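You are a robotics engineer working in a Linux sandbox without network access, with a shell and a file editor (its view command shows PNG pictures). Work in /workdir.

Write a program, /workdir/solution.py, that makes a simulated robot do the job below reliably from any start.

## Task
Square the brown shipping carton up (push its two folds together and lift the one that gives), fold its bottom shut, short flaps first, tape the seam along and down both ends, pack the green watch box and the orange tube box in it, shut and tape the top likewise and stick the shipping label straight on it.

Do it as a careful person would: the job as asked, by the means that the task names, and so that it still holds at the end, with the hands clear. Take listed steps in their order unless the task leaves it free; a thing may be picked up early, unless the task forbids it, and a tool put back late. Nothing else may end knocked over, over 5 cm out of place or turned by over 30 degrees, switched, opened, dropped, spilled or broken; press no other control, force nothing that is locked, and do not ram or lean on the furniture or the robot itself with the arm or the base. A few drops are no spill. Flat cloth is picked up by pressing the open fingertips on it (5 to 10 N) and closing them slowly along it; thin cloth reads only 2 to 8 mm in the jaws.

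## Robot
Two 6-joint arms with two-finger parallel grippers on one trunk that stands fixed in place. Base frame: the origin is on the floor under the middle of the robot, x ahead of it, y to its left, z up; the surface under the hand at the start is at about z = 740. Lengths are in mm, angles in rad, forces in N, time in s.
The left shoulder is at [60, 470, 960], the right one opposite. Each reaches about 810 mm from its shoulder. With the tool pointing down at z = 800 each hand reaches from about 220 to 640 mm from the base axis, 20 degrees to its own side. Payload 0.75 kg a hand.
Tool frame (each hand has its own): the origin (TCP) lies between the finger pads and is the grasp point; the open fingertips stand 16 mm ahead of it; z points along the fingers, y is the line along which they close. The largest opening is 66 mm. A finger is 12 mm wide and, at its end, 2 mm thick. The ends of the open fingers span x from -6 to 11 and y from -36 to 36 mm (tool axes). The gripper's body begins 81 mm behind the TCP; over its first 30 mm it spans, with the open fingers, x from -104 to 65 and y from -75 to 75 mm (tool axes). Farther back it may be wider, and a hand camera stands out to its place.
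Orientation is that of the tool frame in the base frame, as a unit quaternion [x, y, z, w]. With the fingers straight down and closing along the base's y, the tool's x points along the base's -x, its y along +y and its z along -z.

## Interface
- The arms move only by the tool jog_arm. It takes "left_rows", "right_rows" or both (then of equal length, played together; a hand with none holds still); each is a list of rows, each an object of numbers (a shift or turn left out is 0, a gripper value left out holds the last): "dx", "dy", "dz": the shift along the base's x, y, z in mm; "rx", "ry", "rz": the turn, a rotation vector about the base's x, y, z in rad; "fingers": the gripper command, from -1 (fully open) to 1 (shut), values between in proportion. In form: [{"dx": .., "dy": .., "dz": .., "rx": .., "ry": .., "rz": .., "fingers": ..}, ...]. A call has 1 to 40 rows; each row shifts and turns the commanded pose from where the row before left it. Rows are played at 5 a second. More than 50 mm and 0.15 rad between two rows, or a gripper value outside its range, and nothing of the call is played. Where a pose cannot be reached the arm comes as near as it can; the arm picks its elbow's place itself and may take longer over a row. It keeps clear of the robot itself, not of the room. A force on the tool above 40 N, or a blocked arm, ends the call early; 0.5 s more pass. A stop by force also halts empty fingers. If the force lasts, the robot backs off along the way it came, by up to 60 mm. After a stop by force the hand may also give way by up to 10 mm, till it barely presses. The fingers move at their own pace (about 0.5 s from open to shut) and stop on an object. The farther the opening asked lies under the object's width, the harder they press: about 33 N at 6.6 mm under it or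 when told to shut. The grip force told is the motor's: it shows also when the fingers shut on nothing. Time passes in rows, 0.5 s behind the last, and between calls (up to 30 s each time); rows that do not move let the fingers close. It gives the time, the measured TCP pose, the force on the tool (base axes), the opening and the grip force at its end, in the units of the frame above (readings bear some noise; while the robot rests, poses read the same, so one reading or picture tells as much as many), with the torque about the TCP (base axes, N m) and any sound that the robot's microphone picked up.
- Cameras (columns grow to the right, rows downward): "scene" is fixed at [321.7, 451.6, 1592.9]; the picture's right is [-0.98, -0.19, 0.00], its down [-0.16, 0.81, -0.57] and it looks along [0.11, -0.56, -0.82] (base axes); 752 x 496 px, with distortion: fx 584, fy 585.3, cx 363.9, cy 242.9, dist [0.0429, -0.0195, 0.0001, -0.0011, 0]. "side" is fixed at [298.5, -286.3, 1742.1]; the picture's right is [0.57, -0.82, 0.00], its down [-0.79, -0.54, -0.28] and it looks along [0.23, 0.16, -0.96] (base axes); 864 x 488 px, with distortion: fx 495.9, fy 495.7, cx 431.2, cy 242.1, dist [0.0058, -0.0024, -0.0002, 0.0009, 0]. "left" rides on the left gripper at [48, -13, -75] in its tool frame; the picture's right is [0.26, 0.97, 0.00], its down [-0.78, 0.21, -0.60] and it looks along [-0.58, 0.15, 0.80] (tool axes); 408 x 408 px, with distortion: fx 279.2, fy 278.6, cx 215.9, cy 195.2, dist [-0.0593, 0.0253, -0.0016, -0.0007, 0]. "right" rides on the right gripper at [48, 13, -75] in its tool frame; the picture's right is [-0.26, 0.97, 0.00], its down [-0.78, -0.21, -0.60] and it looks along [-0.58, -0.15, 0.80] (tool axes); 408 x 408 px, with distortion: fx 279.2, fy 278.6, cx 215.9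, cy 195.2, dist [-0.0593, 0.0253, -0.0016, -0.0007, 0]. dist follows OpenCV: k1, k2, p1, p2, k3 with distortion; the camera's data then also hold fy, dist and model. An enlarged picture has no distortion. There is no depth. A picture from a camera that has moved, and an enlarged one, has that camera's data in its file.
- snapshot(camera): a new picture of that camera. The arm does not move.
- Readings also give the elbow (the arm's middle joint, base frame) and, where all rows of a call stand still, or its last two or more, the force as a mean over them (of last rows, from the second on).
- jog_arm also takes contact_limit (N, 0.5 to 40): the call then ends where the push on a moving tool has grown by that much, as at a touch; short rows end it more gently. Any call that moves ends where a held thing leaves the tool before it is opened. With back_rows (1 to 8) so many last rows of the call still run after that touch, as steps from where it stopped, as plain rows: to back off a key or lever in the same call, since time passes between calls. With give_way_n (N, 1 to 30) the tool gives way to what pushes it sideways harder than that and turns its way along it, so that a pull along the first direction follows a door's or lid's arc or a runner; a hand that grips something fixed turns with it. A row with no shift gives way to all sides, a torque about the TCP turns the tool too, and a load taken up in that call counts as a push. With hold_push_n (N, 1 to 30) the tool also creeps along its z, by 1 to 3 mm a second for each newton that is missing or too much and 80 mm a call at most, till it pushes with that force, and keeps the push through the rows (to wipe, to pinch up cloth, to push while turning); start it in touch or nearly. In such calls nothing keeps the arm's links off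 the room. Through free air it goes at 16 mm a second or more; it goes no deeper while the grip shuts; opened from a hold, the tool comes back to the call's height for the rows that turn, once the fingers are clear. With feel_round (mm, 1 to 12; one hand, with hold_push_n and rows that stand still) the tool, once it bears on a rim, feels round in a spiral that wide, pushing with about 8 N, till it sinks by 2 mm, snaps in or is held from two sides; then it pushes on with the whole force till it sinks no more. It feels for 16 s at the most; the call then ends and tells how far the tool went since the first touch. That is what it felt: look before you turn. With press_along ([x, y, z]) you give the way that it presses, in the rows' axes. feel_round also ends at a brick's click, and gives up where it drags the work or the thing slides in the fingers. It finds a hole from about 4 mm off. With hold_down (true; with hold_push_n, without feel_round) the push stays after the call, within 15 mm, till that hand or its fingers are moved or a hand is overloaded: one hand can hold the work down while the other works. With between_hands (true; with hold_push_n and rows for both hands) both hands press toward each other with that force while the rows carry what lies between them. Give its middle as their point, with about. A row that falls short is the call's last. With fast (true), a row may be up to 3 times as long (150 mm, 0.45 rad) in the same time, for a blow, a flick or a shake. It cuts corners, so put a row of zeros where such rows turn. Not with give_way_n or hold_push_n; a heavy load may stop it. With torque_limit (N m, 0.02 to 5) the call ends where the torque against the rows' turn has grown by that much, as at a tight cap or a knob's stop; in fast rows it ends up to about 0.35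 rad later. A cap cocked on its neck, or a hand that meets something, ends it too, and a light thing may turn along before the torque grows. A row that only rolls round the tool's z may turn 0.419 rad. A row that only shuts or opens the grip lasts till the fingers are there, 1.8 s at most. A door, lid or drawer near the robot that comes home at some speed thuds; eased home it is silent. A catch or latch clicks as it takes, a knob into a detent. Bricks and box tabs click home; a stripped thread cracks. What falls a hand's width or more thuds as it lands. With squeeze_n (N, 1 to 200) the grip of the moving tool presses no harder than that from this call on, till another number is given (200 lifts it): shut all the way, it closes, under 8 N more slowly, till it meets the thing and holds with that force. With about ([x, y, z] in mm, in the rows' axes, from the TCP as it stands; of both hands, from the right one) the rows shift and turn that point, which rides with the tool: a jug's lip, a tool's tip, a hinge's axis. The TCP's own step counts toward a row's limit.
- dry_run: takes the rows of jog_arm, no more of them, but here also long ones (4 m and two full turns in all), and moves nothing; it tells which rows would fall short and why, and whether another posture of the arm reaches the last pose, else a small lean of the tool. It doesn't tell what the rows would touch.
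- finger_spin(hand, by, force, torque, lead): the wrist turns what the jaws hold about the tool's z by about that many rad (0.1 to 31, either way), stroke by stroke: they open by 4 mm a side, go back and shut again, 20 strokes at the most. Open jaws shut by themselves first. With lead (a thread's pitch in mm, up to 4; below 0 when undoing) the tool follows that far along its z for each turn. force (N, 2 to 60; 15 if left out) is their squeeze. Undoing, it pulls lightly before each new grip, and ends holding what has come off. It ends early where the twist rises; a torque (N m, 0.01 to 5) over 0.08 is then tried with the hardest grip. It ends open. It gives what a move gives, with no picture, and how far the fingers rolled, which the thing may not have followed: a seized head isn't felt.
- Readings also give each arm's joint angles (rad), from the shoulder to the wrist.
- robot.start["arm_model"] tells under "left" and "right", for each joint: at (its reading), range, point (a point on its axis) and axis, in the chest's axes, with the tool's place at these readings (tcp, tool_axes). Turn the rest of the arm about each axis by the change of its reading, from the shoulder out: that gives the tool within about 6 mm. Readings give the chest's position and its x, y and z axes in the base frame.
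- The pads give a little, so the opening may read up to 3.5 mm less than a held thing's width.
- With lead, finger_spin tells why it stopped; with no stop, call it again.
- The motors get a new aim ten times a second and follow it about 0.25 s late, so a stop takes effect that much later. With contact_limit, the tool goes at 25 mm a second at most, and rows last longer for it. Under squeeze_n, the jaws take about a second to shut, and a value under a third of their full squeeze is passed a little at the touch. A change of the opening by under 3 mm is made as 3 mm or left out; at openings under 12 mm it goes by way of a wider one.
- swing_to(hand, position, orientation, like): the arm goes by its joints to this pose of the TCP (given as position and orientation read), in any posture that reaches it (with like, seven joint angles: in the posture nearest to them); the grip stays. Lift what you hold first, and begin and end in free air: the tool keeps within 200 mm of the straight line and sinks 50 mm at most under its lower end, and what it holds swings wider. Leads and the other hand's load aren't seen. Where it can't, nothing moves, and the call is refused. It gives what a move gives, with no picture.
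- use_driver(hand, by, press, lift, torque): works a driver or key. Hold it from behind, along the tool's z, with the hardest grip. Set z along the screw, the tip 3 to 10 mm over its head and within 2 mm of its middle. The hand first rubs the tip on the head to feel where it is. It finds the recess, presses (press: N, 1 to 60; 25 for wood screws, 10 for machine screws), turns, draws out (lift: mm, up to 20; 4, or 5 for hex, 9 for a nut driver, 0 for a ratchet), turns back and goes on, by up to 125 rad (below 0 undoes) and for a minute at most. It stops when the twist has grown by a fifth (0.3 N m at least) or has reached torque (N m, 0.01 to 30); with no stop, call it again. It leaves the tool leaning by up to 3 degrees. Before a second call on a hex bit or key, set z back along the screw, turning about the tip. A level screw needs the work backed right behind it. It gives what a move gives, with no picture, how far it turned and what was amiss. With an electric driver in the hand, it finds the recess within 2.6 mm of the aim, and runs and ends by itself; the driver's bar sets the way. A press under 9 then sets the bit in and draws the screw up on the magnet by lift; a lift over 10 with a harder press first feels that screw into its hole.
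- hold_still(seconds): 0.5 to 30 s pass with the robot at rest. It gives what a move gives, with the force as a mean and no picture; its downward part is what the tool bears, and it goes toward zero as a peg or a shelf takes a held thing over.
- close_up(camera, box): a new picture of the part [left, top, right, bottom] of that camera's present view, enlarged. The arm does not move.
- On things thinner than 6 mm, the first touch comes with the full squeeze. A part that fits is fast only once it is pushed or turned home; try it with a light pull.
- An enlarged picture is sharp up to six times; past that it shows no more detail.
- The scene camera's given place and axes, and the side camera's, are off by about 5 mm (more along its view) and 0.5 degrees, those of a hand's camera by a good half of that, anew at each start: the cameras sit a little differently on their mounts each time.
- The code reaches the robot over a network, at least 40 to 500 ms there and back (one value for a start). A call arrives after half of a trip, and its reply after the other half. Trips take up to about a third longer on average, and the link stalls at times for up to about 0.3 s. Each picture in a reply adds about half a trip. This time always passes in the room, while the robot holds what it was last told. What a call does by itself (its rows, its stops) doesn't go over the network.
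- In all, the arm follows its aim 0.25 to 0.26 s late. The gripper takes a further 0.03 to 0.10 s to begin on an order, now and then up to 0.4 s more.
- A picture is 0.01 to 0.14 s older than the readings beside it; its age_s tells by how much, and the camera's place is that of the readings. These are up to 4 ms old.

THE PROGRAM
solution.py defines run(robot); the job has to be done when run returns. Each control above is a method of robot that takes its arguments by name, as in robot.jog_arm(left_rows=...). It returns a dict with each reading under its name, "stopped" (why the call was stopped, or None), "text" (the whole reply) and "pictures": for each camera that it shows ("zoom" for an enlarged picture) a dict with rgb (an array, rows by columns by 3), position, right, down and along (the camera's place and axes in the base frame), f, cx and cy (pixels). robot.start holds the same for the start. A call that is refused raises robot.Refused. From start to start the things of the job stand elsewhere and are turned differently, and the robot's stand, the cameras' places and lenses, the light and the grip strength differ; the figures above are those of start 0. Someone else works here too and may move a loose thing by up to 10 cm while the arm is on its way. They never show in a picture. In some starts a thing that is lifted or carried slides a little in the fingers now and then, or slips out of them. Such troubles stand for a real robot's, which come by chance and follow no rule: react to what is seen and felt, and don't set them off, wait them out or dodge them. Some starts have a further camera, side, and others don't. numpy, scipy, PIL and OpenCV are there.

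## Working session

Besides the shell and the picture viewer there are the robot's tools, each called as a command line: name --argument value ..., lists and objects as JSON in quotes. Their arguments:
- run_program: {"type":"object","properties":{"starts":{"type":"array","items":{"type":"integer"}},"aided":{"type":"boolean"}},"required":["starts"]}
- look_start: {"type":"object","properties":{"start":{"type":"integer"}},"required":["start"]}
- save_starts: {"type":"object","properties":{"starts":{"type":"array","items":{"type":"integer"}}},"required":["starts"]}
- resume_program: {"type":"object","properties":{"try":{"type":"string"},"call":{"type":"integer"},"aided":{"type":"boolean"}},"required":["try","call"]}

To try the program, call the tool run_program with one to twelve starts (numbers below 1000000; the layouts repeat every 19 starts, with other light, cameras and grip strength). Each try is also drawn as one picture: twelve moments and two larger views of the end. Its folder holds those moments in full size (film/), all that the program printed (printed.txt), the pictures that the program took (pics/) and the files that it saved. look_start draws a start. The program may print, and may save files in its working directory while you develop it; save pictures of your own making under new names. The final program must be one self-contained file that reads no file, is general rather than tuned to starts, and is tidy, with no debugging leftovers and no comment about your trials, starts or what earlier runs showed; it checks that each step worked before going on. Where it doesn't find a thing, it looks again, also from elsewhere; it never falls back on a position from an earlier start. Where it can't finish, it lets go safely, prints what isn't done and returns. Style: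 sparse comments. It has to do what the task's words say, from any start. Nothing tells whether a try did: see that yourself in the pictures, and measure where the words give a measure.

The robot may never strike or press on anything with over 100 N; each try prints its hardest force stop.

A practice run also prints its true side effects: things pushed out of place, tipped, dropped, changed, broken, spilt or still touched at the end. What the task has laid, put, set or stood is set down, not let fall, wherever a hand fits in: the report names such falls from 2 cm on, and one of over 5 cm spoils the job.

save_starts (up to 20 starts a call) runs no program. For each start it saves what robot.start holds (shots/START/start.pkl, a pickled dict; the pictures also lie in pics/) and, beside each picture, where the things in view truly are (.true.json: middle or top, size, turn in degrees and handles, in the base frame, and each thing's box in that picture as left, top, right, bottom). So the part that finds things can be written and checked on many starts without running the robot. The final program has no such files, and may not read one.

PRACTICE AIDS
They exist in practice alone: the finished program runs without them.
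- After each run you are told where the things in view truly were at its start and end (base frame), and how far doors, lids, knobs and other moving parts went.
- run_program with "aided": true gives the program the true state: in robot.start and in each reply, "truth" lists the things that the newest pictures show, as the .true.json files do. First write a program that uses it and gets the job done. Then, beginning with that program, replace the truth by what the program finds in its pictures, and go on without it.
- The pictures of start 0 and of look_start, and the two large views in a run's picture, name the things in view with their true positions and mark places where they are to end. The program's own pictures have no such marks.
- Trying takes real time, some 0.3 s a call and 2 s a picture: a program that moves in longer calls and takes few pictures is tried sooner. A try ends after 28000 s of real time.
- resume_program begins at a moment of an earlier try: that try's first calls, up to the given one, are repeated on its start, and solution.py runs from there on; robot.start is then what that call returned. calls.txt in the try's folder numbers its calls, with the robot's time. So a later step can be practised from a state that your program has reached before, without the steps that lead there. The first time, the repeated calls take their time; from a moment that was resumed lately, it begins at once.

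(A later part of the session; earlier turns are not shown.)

```bash
cd /workdir && cat src/00_geometry.py src/10_motion.py
```

```text
import functools
import math
import numpy as np
import cv2
from scipy.ndimage import map_coordinates
from scipy.optimize import least_squares
from scipy.sparse.csgraph import dijkstra
from scipy.spatial.transform import Rotation

TABLE = 740.0
X, Y, Z = np.eye(3)
HANDS = ('left', 'right')
OPEN, SHUT = -1.0, 1.0
rad = math.radians


class Trouble(Exception):
    pass


def vec(*a):
    return np.array(a, float)


def norm(v):
    return float(np.linalg.norm(v))


def unit(v):
    return np.asarray(v, float) / norm(v)


def rot(v):
    return cv2.Rodrigues(np.asarray(v, float))[0]


def unrot(R):
    return Rotation.from_matrix(R).as_rotvec()


def rot_y(a):
    c, s = math.cos(a), math.sin(a)
    return np.array([[c, 0, s], [0, 1, 0], [-s, 0, c]])


def rot_z(a):
    c, s = math.cos(a), math.sin(a)
    return np.array([[c, -s, 0], [s, c, 0], [0, 0, 1]])


def wrap(a):
    return (a + math.pi) % (2 * math.pi) - math.pi


def frame(z, y):
    """Tool axes with the fingers along z, closing as nearly along y as they can."""
    z = unit(z)
    y = unit(np.asarray(y, float) - z * np.dot(y, z))
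    return np.column_stack([np.cross(y, z), y, z])


def pointing(d, pitch):
    return unit(d) * math.cos(rad(pitch)) - Z * math.sin(rad(pitch))


def chisel(d, pitch, flip=1):
    """Tool axes that point along d, pitch degrees down, with one finger above the other."""
    return frame(pointing(d, pitch), flip * pointing(d, pitch - 90))


def fork(d, pitch, flip=1):
    """Likewise with the fingers side by side; unflipped, the hand's camera is underneath."""
    return frame(pointing(d, pitch), flip * np.cross(Z, unit(d)))


def with_point(tip, P, R):
    """The pose that has this point of the tool at P."""
    return P - R @ tip, R


class Camera:
    def __init__(self, pic):
        self.rgb = pic.get('rgb')
        self.pos = np.array(pic['position'], float)
        u, _, v = np.linalg.svd(np.column_stack([pic['right'], pic['down'], pic['along']]))
        self.R = u @ v
        self.K = np.array([[pic['f'], 0, pic['cx']], [0, pic.get('fy', pic['f']), pic['cy']], [0, 0, 1.0]])
        self.dist = np.array(pic.get('dist', np.zeros(5)), float)

    def at(self, pos, R):
        c = Camera.__new__(Camera)
        c.__dict__.update(self.__dict__, pos=pos, R=R)
        return c

    def project(self, P):
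        c = (np.asarray(P, float) - self.pos) @ self.R
        z = np.maximum(c[..., 2], 1e-3)
        x, y = np.clip(c[..., 0] / z, -3, 3), np.clip(c[..., 1] / z, -3, 3)
        k1, k2, p1, p2, k3 = self.dist
        r2 = np.minimum(x * x + y * y, 1.5)
        s = 1 + r2 * (k1 + r2 * (k2 + r2 * k3))
        u = x * s + 2 * p1 * x * y + p2 * (r2 + 2 * x * x)
        v = y * s + p1 * (r2 + 2 * y * y) + 2 * p2 * x * y
        return np.stack([u * self.K[0, 0] + self.K[0, 2], v * self.K[1, 1] + self.K[1, 2]], -1)

    def rays(self, uv):
        uv = np.asarray(uv, float)
        n = cv2.undistortPoints(uv.reshape(-1, 1, 2), self.K, self.dist).reshape(-1, 2)
        d = np.c_[n, np.ones(len(n))] @ self.R.T
        return (d / np.linalg.norm(d, axis=1, keepdims=True)).reshape(uv.shape[:-1] + (3,))

    def on_level(self, uv, z):
        d = self.rays(uv)
        return self.pos + d * ((z - self.pos[2]) / d[..., 2])[..., None]

    def inside(self, uv, margin=0):
        h, w = self.rgb.shape[:2]
        return (uv.min(-1) >= margin) & (uv[..., 0] <= w - 1 - margin) & (uv[..., 1] <= h - 1 - margin)


class Arm:
    """One arm. Poses are true ones: the readings corrected by err, which the cameras find."""
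    UPPER, FORE, HAND = vec(59.55, 0, 300), 300.0, 199.8
    LOW = vec(-3.05, -1.81, 0.035, -3.05, -1.83, -3.05)
    HIGH = vec(3.05, 1.22, 3.10, 3.05, 2.19, 3.05)
    STIFF = vec(80, 480, 400, 65, 85, 15) * 1000  # N mm a rad
    FRICTION = vec(1.7, 10.5, 5, 2.7, 3.3, 2) / 1000

    def __init__(self, name, start):
        side = 1 if name == 'left' else -1
        self.name = name
        self.shoulder = np.array(start['chest position']) + vec(60, 470 * side, 0)
        self.sign = vec(-side, 1, 1, -side, 1, -side)
        self.err = np.zeros(17)  # joint offsets, base shift, base tilt, camera shift, camera turn
        self.slack = np.zeros(6)
        self.tip = np.zeros(3)  # the point of the tool that presses
        self.held = solids()
        self.read(start)
        self.resync()
        self.mount = None
        if name in start.get('pictures', {}):
            cam = Camera(start['pictures'][name])
            p, R = self.chain(self.q)[:2]
            self.mount = R.T @ (cam.pos - p), R.T @ cam.R

    def read(self, reply):
        n = self.name
        q = np.array(reply[n + '_joint angles'])[[0, 1, 3, 4, 5, 6]]
        self.q = self.joints(np.array(reply[n + '_position']), Rotation.from_quat(reply[n + '_orientation']).as_matrix(), q)[0]
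        if abs(self.q - q).max() > 0.02:
            self.q = q
        self.force = np.array(reply[n + '_force'])
        self.opening = reply[n + '_opening']

    def resync(self):
        self.bias = np.zeros(6)
        self.aim = self.chain(self.q + self.sag(self.q) + self.FRICTION * self.slack)[:2]
        self.goal_q, self.load = self.q.copy(), np.zeros(3)

    def chain(self, q):
        a = q * self.sign
        R = rot_z(a[0]) @ rot_y(a[1])
        elbow = self.shoulder + R @ self.UPPER
        R = R @ rot_y(a[2])
        wrist = elbow + R[:, 2] * self.FORE
        R = R @ rot_z(a[3]) @ rot_y(a[4]) @ rot_z(a[5])
        return wrist + R[:, 2] * self.HAND, R, elbow, wrist

    def sag(self, q):
        p, R, elbow, wrist = self.chain(q)
        out = rot_z(q[0] * self.sign[0])[:, 0]
        hand = p + R @ vec(-15, 0, -100) - wrist
        moment = np.cross(hand, -Z) @ unit(wrist - elbow) * self.sign[3]
        return vec(0, -4 - 0.029 * (wrist - self.shoulder) @ out,
                   5.7 - 0.047 * (wrist - elbow) @ out - 0.033 * hand @ out, -0.067 * moment, 0, 0) / 1000

    def jacobian(self, q, tip):
        points = [p + R @ tip for p, R, _, _ in map(self.chain, q + np.vstack([np.zeros(6), 1e-4 * np.eye(6)]))]
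        return (np.array(points[1:]) - points[0]).T / 1e-4

    def joints(self, p, R, near):
        """Joint angles for a pose, nearest to near, and the room left to their limits (rad)."""
        d = p - R[:, 2] * self.HAND - self.shoulder
        upper, slant = norm(self.UPPER), math.atan2(self.UPPER[0], self.UPPER[2])
        c = (d @ d - upper ** 2 - self.FORE ** 2) / (2 * upper * self.FORE)
        bend = math.acos(min(1, max(-1, c)))
        a0 = math.atan2(d[1], d[0])
        a1 = math.atan2(math.hypot(d[0], d[1]), d[2]) - slant
        a1 -= math.atan2(self.FORE * math.sin(bend), upper + self.FORE * math.cos(bend))
        M = (rot_z(a0) @ rot_y(a1 + bend + slant)).T @ R
        both = [self.sign * vec(a0, a1, bend + slant, math.atan2(s * M[1, 2], s * M[0, 2]),
                                s * math.acos(min(1, max(-1, M[2, 2]))), math.atan2(s * M[2, 1], -s * M[2, 0]))
                for s in (1, -1)]
        q = min((near + wrap(q - near) for q in both), key=lambda q: abs(q - near).sum() + 2 * (q[4] * near[4] < 0))
        return q, min((q - self.LOW).min(), (self.HIGH - q).min(), 2 * (1 - c))

    def place(self, q, err=None):
        e = self.err if err is None else err
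        p, R = self.chain(q + e[:6])[:2]
        B = rot([e[9], e[10], 0])
        return B @ (p - self.shoulder) + self.shoulder + e[6:9], B @ R

    def solve(self, p, R, near=None):
        e = self.err
        B = rot([e[9], e[10], 0]).T
        near = self.goal_q if near is None else near
        q, room = self.joints(B @ (p - self.shoulder - e[6:9]) + self.shoulder, B @ R, near + e[:6])
        q = q - e[:6]
        return q, min(room, (q - self.LOW).min(), (self.HIGH - q).min())

    def trace(self, poses, q):
        """Follows the poses from posture q: the least room to a limit or to a straight wrist (rad), and the last posture."""
        least = 1.0
        for (p0, R0), (p1, R1) in zip(poses[:1] + poses, poses):
            r = unrot(R1 @ R0.T)
            n = math.ceil(max(norm(p1 - p0) / 60, norm(r) / 0.25, 0.5))
            for t in np.arange(1, n + 1) / n:
                q, room = self.solve(p0 + t * (p1 - p0), rot(t * r) @ R0, q)
                least = min(least, room, abs(q[4] + self.err[4]) - 0.25, abs(q[4]) - 0.2)
        return least, q

    def posture(self, poses):
        """The best posture in which to begin these poses, and its room."""
        q = self.solve(*poses[0], vec(0, 0.3, 1.3, 0, 1.2, 0))[0]
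        other = self.solve(*poses[0], np.r_[q[:3], wrap(q[3] + math.pi), -q[4], wrap(q[5] + math.pi)])[0]
        tried = [(q, self.trace(poses, q)[0]) for q in (q, other)]
        return max(tried, key=lambda t: min(t[1], 0.15) - 0.01 * abs(t[0] - self.goal_q).sum() - 0.01 * abs(t[0][3]))

    def camera(self, q, err=None):
        e = self.err if err is None else err
        p, R = self.place(q, e)
        return p + R @ (self.mount[0] + e[11:14]), R @ rot(e[14:17]) @ self.mount[1]

    @property
    def pose(self):
        return self.place(self.q)

    @property
    def goal(self):
        return self.place(self.goal_q)

    @property
    def point(self):
        return self.pose[0] + self.pose[1] @ self.tip

    @property
    def lag(self):
        return self.goal[0] + self.goal[1] @ self.tip - self.point

    def more(self, axes=np.eye(3), most=20):
        """The load that would make up the tip's present lag along these axes."""
        A = np.atleast_2d(axes)
        J = self.jacobian(self.q, self.tip)
        f = self.load + A.T @ A @ np.linalg.inv(J / self.STIFF @ J.T + 0.2 * np.eye(3)) @ A.T @ A @ self.lag
        along = A.T @ A @ f
        return f - along * max(0, 1 - most / max(norm(along), 1e-6))

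    def lead(self, q, load):
        strain = load @ self.jacobian(q, self.tip) / self.STIFF if load.any() else 0
        return self.sag(q) + self.FRICTION * self.slack + strain

    def row(self, q, load):
        """The jog row that brings the joints to q, with their sag and friction made up for."""
        self.slack = np.clip(self.slack + (q - self.goal_q) / 0.002, -1, 1)
        self.bias *= math.exp(-abs(q - self.goal_q).max() / 0.5)
        p, R = self.chain(q + self.lead(q, load) + self.bias)[:2]
        d, r = p - self.aim[0], unrot(R @ self.aim[1].T)
        k = min(1, 49 / max(norm(d), 1), 0.147 / max(norm(r), 0.01))
        self.aim = self.aim[0] + k * d, rot(k * r) @ self.aim[1]
        self.goal_q, self.load = q, load
        return dict(zip(('dx', 'dy', 'dz', 'rx', 'ry', 'rz'), map(float, k * np.r_[d, r])))


def past_straight_wrist(q0, way):
    """The way, with the wrist's rolls held still wherever it bends through straight."""
    for q1 in way:
        if q0[4] * q1[4] < 0:
            t = q0[4] / (q0[4] - q1[4])
            for q in (q0, q1):
                yield np.r_[(q0 + t * (q1 - q0))[:4], math.copysign(0.22, q[4]), (q0 + t * (q1 - q0))[5]]
        yield q1
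        q0 = q1


class Rig:
    def __init__(self, robot):
        self.robot = robot
        self.arms = {h: Arm(h, robot.start) for h in HANDS}
        self.left, self.right = self.arms['left'], self.arms['right']
        self.fixed = {n: Camera(p) for n, p in robot.start.get('pictures', {}).items() if n not in HANDS}
        self.fixed_err = {n: np.zeros(6) for n in self.fixed}

    def heard(self, reply):
        if 'left_position' in reply:
            for arm in self.arms.values():
                arm.read(reply)
        return reply

    def play(self, joints, grips=None, loads=None, ramp=3, **options):
        """joints: arm -> joint angles row by row; grips: arm -> gripper value; loads: arm -> force to press with."""
        n = max(map(len, joints.values()))
        share = np.minimum(1, np.arange(1, n + 1) / min(n, ramp))[:, None]
        loads = {arm: (loads or {}).get(arm, arm.load) for arm in joints}
        loads = {arm: f if np.ndim(f) == 2 else arm.load + share * (f - arm.load) for arm, f in loads.items()}
        for first in range(0, n, 40):
            rows = {}
            for arm, qs in joints.items():
                grip = np.broadcast_to((grips or {}).get(arm, np.nan), n)
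                rows[arm.name + '_rows'] = [
                    dict(arm.row(qs[min(i, len(qs) - 1)], loads[arm][i]), **({} if np.isnan(grip[i]) else {'fingers': float(grip[i])}))
                    for i in range(first, min(n, first + 40))]
            reply = self.heard(self.robot.jog_arm(**rows, **options))
            why = reply['stopped'] or ('out of reach' if 'out of reach' in reply['text'] else None)
            if why:
                for arm in self.arms.values():
                    if arm in joints or 'now the measured' in why:
                        arm.resync()
                return why
        return None

    def move(self, ways, grips=None, loads=None, step=30, turn=0.1, rest=0, **options):
        """ways: arm -> poses (p, R), joined by straight lines; the arms' lists run in step. A load is one force, or one a pose."""
        at, ends = {arm: arm.goal for arm in ways}, [0]
        joints = {arm: [arm.goal_q] for arm in ways}
        for i in range(max(map(len, ways.values()))):
            legs = {}
            for arm, way in ways.items():
                p, R = (old if new is None else new for old, new in zip(at[arm], way[min(i, len(way) - 1)]))
                legs[arm] = at[arm], p - at[arm][0], unrot(R @ at[arm][1].T)
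                at[arm] = np.asarray(p, float), R
            n = max(math.ceil(max(norm(d) / step, norm(r) / turn, 0.01) - 1e-6) for _, d, r in legs.values())
            for arm, ((p, R), d, r) in legs.items():
                for t in np.arange(1, n + 1) / n:
                    q, room = arm.solve(p + t * d, rot(t * r) @ R, joints[arm][-1])
                    if room < 0:
                        raise Trouble('the %s hand cannot reach %s' % (arm.name, np.round(p + t * d)))
                    joints[arm].append(q)
            ends.append(ends[-1] + n)
        rows = np.arange(1, ends[-1] + rest + 1)
        loads = {arm: f if np.ndim(f) == 1 else np.column_stack([np.interp(rows, ends, c) for c in np.vstack([arm.load, f]).T])
                 for arm, f in (loads or {}).items()}
        return self.play({arm: qs[1:] + qs[-1:] * rest for arm, qs in joints.items()}, grips, loads, **options)

    def go(self, arm, p=None, R=None, grip=None, **options):
        return self.move({arm: [(p, R)]}, None if grip is None else {arm: grip}, **options)

    def shift(self, arm, d, **options):
        return self.go(arm, arm.goal[0] + d, **options)

    def sweep(self, ways, grips=None):
        """ways: arm -> joint angles, joined by straight lines in joint space."""
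        joints = {}
        for arm, way in ways.items():
            joints[arm], q0 = [], arm.goal_q
            for q1 in past_straight_wrist(q0, way):
                fine = [arm.chain(q0 + (q1 - q0) * t)[:2] for t in np.linspace(0, 1, 9)]
                n = max(max(norm(b[0] - a[0]) / 38, norm(unrot(b[1] @ a[1].T)) / 0.125) for a, b in zip(fine, fine[1:]))
                n = max(1, math.ceil(max(8 * n, abs(q1 - q0).max() / 0.2)))
                joints[arm] += [q0 + (q1 - q0) * t for t in np.arange(1, n + 1) / n]
                q0 = q1
        return self.play(joints, grips)

    def settle(self, *arms, within=1.2, tries=3):
        """In free air: close in on the goal."""
        for _ in range(tries):
            off = [a for a in arms if norm(a.pose[0] - a.goal[0]) > within]
            if not off:
                break
            goals = {a: [a.goal_q] for a in off}
            for a in off:
                aimed = a.joints(*a.aim, a.q)[0]
                a.bias = aimed - a.q - a.lead(a.q, a.load)
                a.goal_q = a.q.copy()
            self.play(goals)

    def look(self, name):
        """A picture, with its camera at the true place."""
        cam = Camera(self.heard(self.robot.snapshot(camera=name))['pictures'][name])
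        if name in HANDS:
            arm = self.arms[name]
            R = cam.R @ arm.mount[1].T
            cam.q = arm.joints(cam.pos - R @ arm.mount[0], R, arm.q)[0]
            return cam.at(*arm.camera(cam.q))
        self.fixed[name] = cam
        return self.corrected(name, cam)

    def corrected(self, name, cam, err=None):
        e = self.fixed_err[name] if err is None else err
        return cam.at(cam.pos + e[:3], rot(e[3:]) @ cam.R)

    def zoom(self, name, P, half):
        """An enlarged picture from a fixed camera of half mm around P."""
        cam = self.corrected(name, self.fixed[name])
        h, w = cam.rgb.shape[:2]
        s = min(half * cam.K[0, 0] / norm(P - cam.pos), h / 2)
        u, v = np.clip(cam.project(P), s, (w - s, h - s))
        box = [int(u - s), int(v - s), int(u + s), int(v + s)]
        return self.corrected(name, Camera(self.heard(self.robot.close_up(camera=name, box=box))['pictures']['zoom']))
```

```bash
cd /workdir && cat src/20_body.py src/25_things.py src/50_hands.py
```

```text
def corners(x, y, z):
    return np.array([(a, b, c) for a in x for b in y for c in z], float)


def solids(*shapes):
    """Convex solids, each as its eight corners and its three axes."""
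    return np.array([np.vstack([points, np.eye(3)]) for points in shapes]).reshape(-1, 11, 3)


def placed(parts, p, R):
    parts = parts @ R.T
    parts[:, :8] += p
    return parts


def block(centre, R, size):
    return placed(solids(corners(*np.outer(size, (-0.5, 0.5)))), centre, R)


def gaps(A, B, far=60.0):
    """The distance, or a little less, from each solid of A to the nearest of B; below 0 they overlap."""
    low_a, high_a, low_b, high_b = A[:, None, :8].min(2), A[:, None, :8].max(2), B[:, :8].min(1), B[:, :8].max(1)
    rough = np.minimum(far, np.linalg.norm(np.maximum(0, np.maximum(low_a - high_b, low_b - high_a)), axis=-1))
    i, j = np.nonzero(rough < far)
    if len(i):
        a, b = A[i], B[j]
        across = np.cross(a[:, 8:, None], b[:, None, 8:]).reshape(-1, 9, 3) + 1e-7
        axes = np.concatenate([a[:, 8:], b[:, 8:], across / np.linalg.norm(across, axis=-1, keepdims=True)], 1)
        pa, pb = axes @ a[:, :8].transpose(0, 2, 1), axes @ b[:, :8].transpose(0, 2, 1)
        apart = np.maximum(pa.min(2) - pb.max(2), pb.min(2) - pa.max(2)).max(1)
        rough[i, j] = np.where(rough[i, j] > 0, np.maximum(apart, rough[i, j]), apart)
    return np.minimum(far, rough.min(1, initial=far))


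FINGER_CUTS = [corners((-w, w), (0, t), (z,)) for z, w, t in ((16, 6, 2), (-8, 14, 17), (-32, 22, 32), (-81, 32, 38))]
FINGER = [np.vstack(pair) for pair in zip(FINGER_CUTS, FINGER_CUTS[1:])]
FINGERS = 2 * len(FINGER)


@functools.lru_cache(None)
def hand_solids(name, opening):
    """The fingers and the gripper's body in the tool frame."""
    side = 1 if name == 'left' else -1
    return solids(*[(piece + opening / 2 * Y) * (1, s, 1) for piece in FINGER for s in (1, -1)],
                  corners((-33, 33), (-75, 75), (-128, -81)), corners((33, 65), (-13 * side - 16, -13 * side + 16), (-111, -79)),
                  corners((-118, -33), (-30, 30), (-145, -85)), corners((-35, 35), (-40, 40), (-228, -128)))


def arm_solids(arm, q=None, opening=None):
    """The hand, what it holds, the forearm and the upper arm."""
    q = arm.q if q is None else q
    elbow, wrist = arm.chain(q + arm.err[:6])[2:]
    side = rot_z(q[0] * arm.sign[0])[:, 1]
    hand = np.concatenate([hand_solids(arm.name, round(arm.opening if opening is None else opening)), arm.held])
    links = [block((a + b) / 2, frame(b - a, side), (w, w, norm(b - a) + 50)) for a, b, w in ((elbow, wrist, 80), (arm.shoulder, elbow, 120))]
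    return np.concatenate([placed(hand, *arm.place(q))] + links)


TRUNK = solids(corners((-300, 160), (-700, 700), (0, 845)),
               *[corners((-45, 165), (y - 105, y + 105), (0, 1000)) for y in (-470, 470)])


def clearance(arm, qs, things, opening=None, skip=0):
    """For each posture, the arm's distance from the things and its hand's from the trunk; skip leaves out the foremost solids."""
    parts = np.array([arm_solids(arm, q, opening) for q in qs])
    return np.minimum(gaps(parts[:, skip:].reshape(-1, 11, 3), things).reshape(len(qs), -1).min(1),
                      gaps(parts[:, :-2].reshape(-1, 11, 3), TRUNK).reshape(len(qs), -1).min(1) - 10)


def find_way(arm, q0, q1, things, opening=None, allowed=lambda q: True, margin=28):
    """Postures that lead from q0 to q1 clear of the things, or None."""
    weight = vec(500, 450, 350, 130, 200, 90)
    ends = np.minimum(margin, clearance(arm, [q0, q1], things, opening)) - 3

    def free(a, b):
        qs = a + np.linspace(0, 1, int(norm((b - a) * weight) / 22) + 3)[1:-1, None] * (b - a)
        need = np.minimum(*[end + 0.15 * np.linalg.norm((qs - q) * weight, axis=1) for end, q in zip(ends, (q0, q1))])
        return all(map(allowed, qs)) and (clearance(arm, qs, things, opening) >= np.minimum(margin, need)).all()

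    if free(q0, q1):
        return [q1]
    nodes, rng = [], np.random.default_rng(0)
    for q in (q0, q1):
        p, R = arm.place(q)
        home = unit((arm.shoulder - p) * (1, 1, 0))
        for d in (60 * Z, 140 * Z, 240 * Z, -70 * R[:, 2], 90 * (Z - R[:, 2]), 90 * (Z + home), 190 * (Z + home), 120 * home):
            node, room = arm.solve(p + d, R, q)
            nodes += [node] * int(room > 0)
    for spread in (0.15, 0.35, 0.7):
        mix = rng.uniform(0, 1, (40, 1))
        nodes += list(np.clip(q0 + mix * (q1 - q0) + rng.normal(0, spread, (40, 6)) - (0, spread, 0, 0, 0, 0), arm.LOW + 0.05, arm.HIGH - 0.05))
        nodes = [q for q, gap in zip(nodes, clearance(arm, nodes, things, opening)) if gap > min(margin, ends.min() + 10) and allowed(q)]
        points = np.array([q0, q1] + nodes)
        cost = np.linalg.norm((points[:, None] - points) * weight, axis=2) + 60
        cost[0, 1] = cost[1, 0] = 0
        known = set()
        for _ in range(150):
            before = dijkstra(cost, indices=1, return_predecessors=True)[1]
            if before[0] < 0:
                break
            way = [0]
            while way[-1] != 1:
                way.append(before[way[-1]])
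            for i, j in zip(way, way[1:]):
                if (i, j) not in known and not free(points[i], points[j]):
                    cost[i, j] = cost[j, i] = 0
                    break
                known.add((i, j))
            else:
                return list(points[way[1:]])
    return None


def paint(cam, parts, margin=0):
    """The pixels that these solids cover."""
    mask = np.zeros(cam.rgb.shape[:2], np.uint8)
    for P in parts[:, :8]:
        depth = (P - cam.pos) @ cam.R[:, 2] - 12
        if depth.max() > 0:
            A, B, a, b = P[depth > 0], P[depth <= 0], depth[depth > 0], depth[depth <= 0]
            t = (a[:, None] / (a[:, None] - b))[..., None]
            P = np.vstack([A, (A[:, None] + t * (B - A[:, None])).reshape(-1, 3)])
            c = (P - cam.pos) @ cam.R
            uv = c[:, :2] / c[:, 2:] * np.diag(cam.K)[:2] + cam.K[:2, 2]
            cv2.fillConvexPoly(mask, cv2.convexHull(np.round(uv).astype(np.int32)), 1)
    return cv2.dilate(mask, np.ones((2 * margin + 1,) * 2)) > 0


LONG, SHORT, HEIGHT, FLAP, CARD = 210.0, 150.0, 106.0, 76.0, 3.5
SPAN = LONG + SHORT
FAR, LEFT, NEAR, RIGHT = range(4)


class Carton:
    """The opened carton. Its frame lies in the middle of the upper rim, x along the seam. Flap angles: 0 straight, 90 shut."""

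    def __init__(self, p, R, skew=0.0, upper=(0, 0, 0, 0), lower=(0, 0, 0, 0)):
        self.p, self.R, self.skew = np.array(p, float), R, skew
        self.upper, self.lower = np.array(upper, float), np.array(lower, float)

    def but(self, **changes):
        return Carton(**{**self.__dict__, **changes})

    def at(self, *P):
        return self.p + self.R @ vec(*P)

    def heading(self, degrees):
        return self.R @ rot_z(rad(degrees))[:, 0]

    def hinge(self, side):
        """The middle of a wall's upper crease, its direction, the wall's outward normal and half its length."""
        across = self.heading(90 - self.skew)
        arms = [self.R[:, 0] * LONG / 2, across * SHORT / 2, -self.R[:, 0] * LONG / 2, -across * SHORT / 2]
        along = unit(arms[(side + 1) % 4])
        return self.p + arms[side] - self.R[:, 2] * 4 * (side % 2 == 0), along, np.cross(along, self.R[:, 2]), norm(arms[(side + 1) % 4])

    def on_flap(self, side, angle, r, aside=0.0, off=CARD):
        """The point r from the crease and off from the inner face, and the flap's outward normal."""
        p, along, out, _ = self.hinge(side)
        c, s = math.cos(rad(angle)), math.sin(rad(angle))
        normal = c * out + s * self.R[:, 2]
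        return p + r * (c * self.R[:, 2] - s * out) + aside * along + off * normal, normal

    def panels(self):
        """Solids for the four walls, the upper flaps and the lower flaps."""
        walls, flaps, up = [], [[], []], self.R[:, 2]
        for side in range(4):
            p, along, out, half = self.hinge(side)
            tall = HEIGHT - 8 * (side % 2 == 0)
            walls.append(block(p + (CARD * out - tall * up) / 2, frame(up, out), (2 * half, CARD, tall)))
            for end, angle, crease, way in ((0, self.upper[side], p, up), (1, self.lower[side], p - tall * up, -up)):
                c, s = math.cos(rad(angle)), math.sin(rad(angle))
                d, normal = c * way - s * out, c * out + s * way
                flaps[end].append(block(crease + (FLAP * d + CARD * normal) / 2, frame(d, normal), (2 * half - 7, CARD, FLAP)))
        return np.concatenate(walls + flaps[0] + flaps[1])


# The tape gun in its own frame: lying on its side, x from the handle to the roller, z up.
ROLLER, ROLLER_RADIUS = vec(141.5, -50.5, 0), 12.0
GUN = solids(corners((-153, -27), (-30, -6), (-18, 18)), corners((-20, 90), (-47, 63), (-29, 29)), corners((90, 153), (-62, -20), (-29, 27)))


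TIP = vec(0, 0, 16)


class Hands:
    """Moves that keep clear of the known things."""

    def __init__(self, robot):
        self.rig = Rig(robot)
        self.left, self.right = self.rig.left, self.rig.right
        self.things = {}
        self.carton = None

    def around(self, arm, without=(), extra=()):
        parts = [solids()] + [s for name, s in self.things.items() if name not in without] + list(extra)
        if self.carton and 'carton' not in without:
            parts.append(self.carton.panels())
        if 'arm' not in without:
            parts.append(arm_solids(self.left if arm is self.right else self.right))
        return np.concatenate(parts)

    def rate(self, arm, way, things, opening=None, skip=0, enough=20):
        """How much room a way leaves, in mm or the like, and the posture to begin it in."""
        q, room = arm.posture(way)
        if room < 0:
            return -100 + room, q
        qs = [q]
        for pose in way[1:]:
            qs.append(arm.solve(*pose, qs[-1])[0])
        return min(enough, 150 * room, clearance(arm, qs, things, opening, skip).min()), q

    def choose(self, arm, way_for, options, things, least=2, **how):
        """The earliest option whose way leaves ample room, else the roomiest: the option, its way and its posture."""
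        best = None
        for i, option in enumerate(options):
            way = way_for(*option)
            room, q = self.rate(arm, way, things(*option) if callable(things) else things, **how)
            if best is None or room - 0.02 * i > best[0]:
                best = room - 0.02 * i, option, way, q
            if room >= how.get('enough', 20):
                break
        self.chosen(arm, way_for, best)
        if best[0] < least:
            raise Trouble('the %s hand has no room' % arm.name)
        return best[1:]

    def chosen(self, arm, way_for, best):
        pass

    def travel(self, arm, q, grip=None, without=(), allowed=lambda q: True):
        opening = arm.opening if grip is None else max(arm.opening, 33 * (1 - grip))
        way = find_way(arm, arm.goal_q, q, self.around(arm, without), opening, allowed)
        if way is None:
            raise Trouble('no free way for the %s hand' % arm.name)
        why = self.rig.sweep({arm: way}, None if grip is None else {arm: grip})
        if why or abs(arm.q - q).max() > 0.2:
            raise Trouble('the %s hand was held up (%s)' % (arm.name, why))

    def park(self, arm, grip=None):
        side = 1 if arm is self.left else -1
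        self.travel(arm, arm.solve(vec(300, 400 * side, 1080), fork(X, 90), vec(0, 0, 1.5, 0, 1.5, 0))[0], grip)
```

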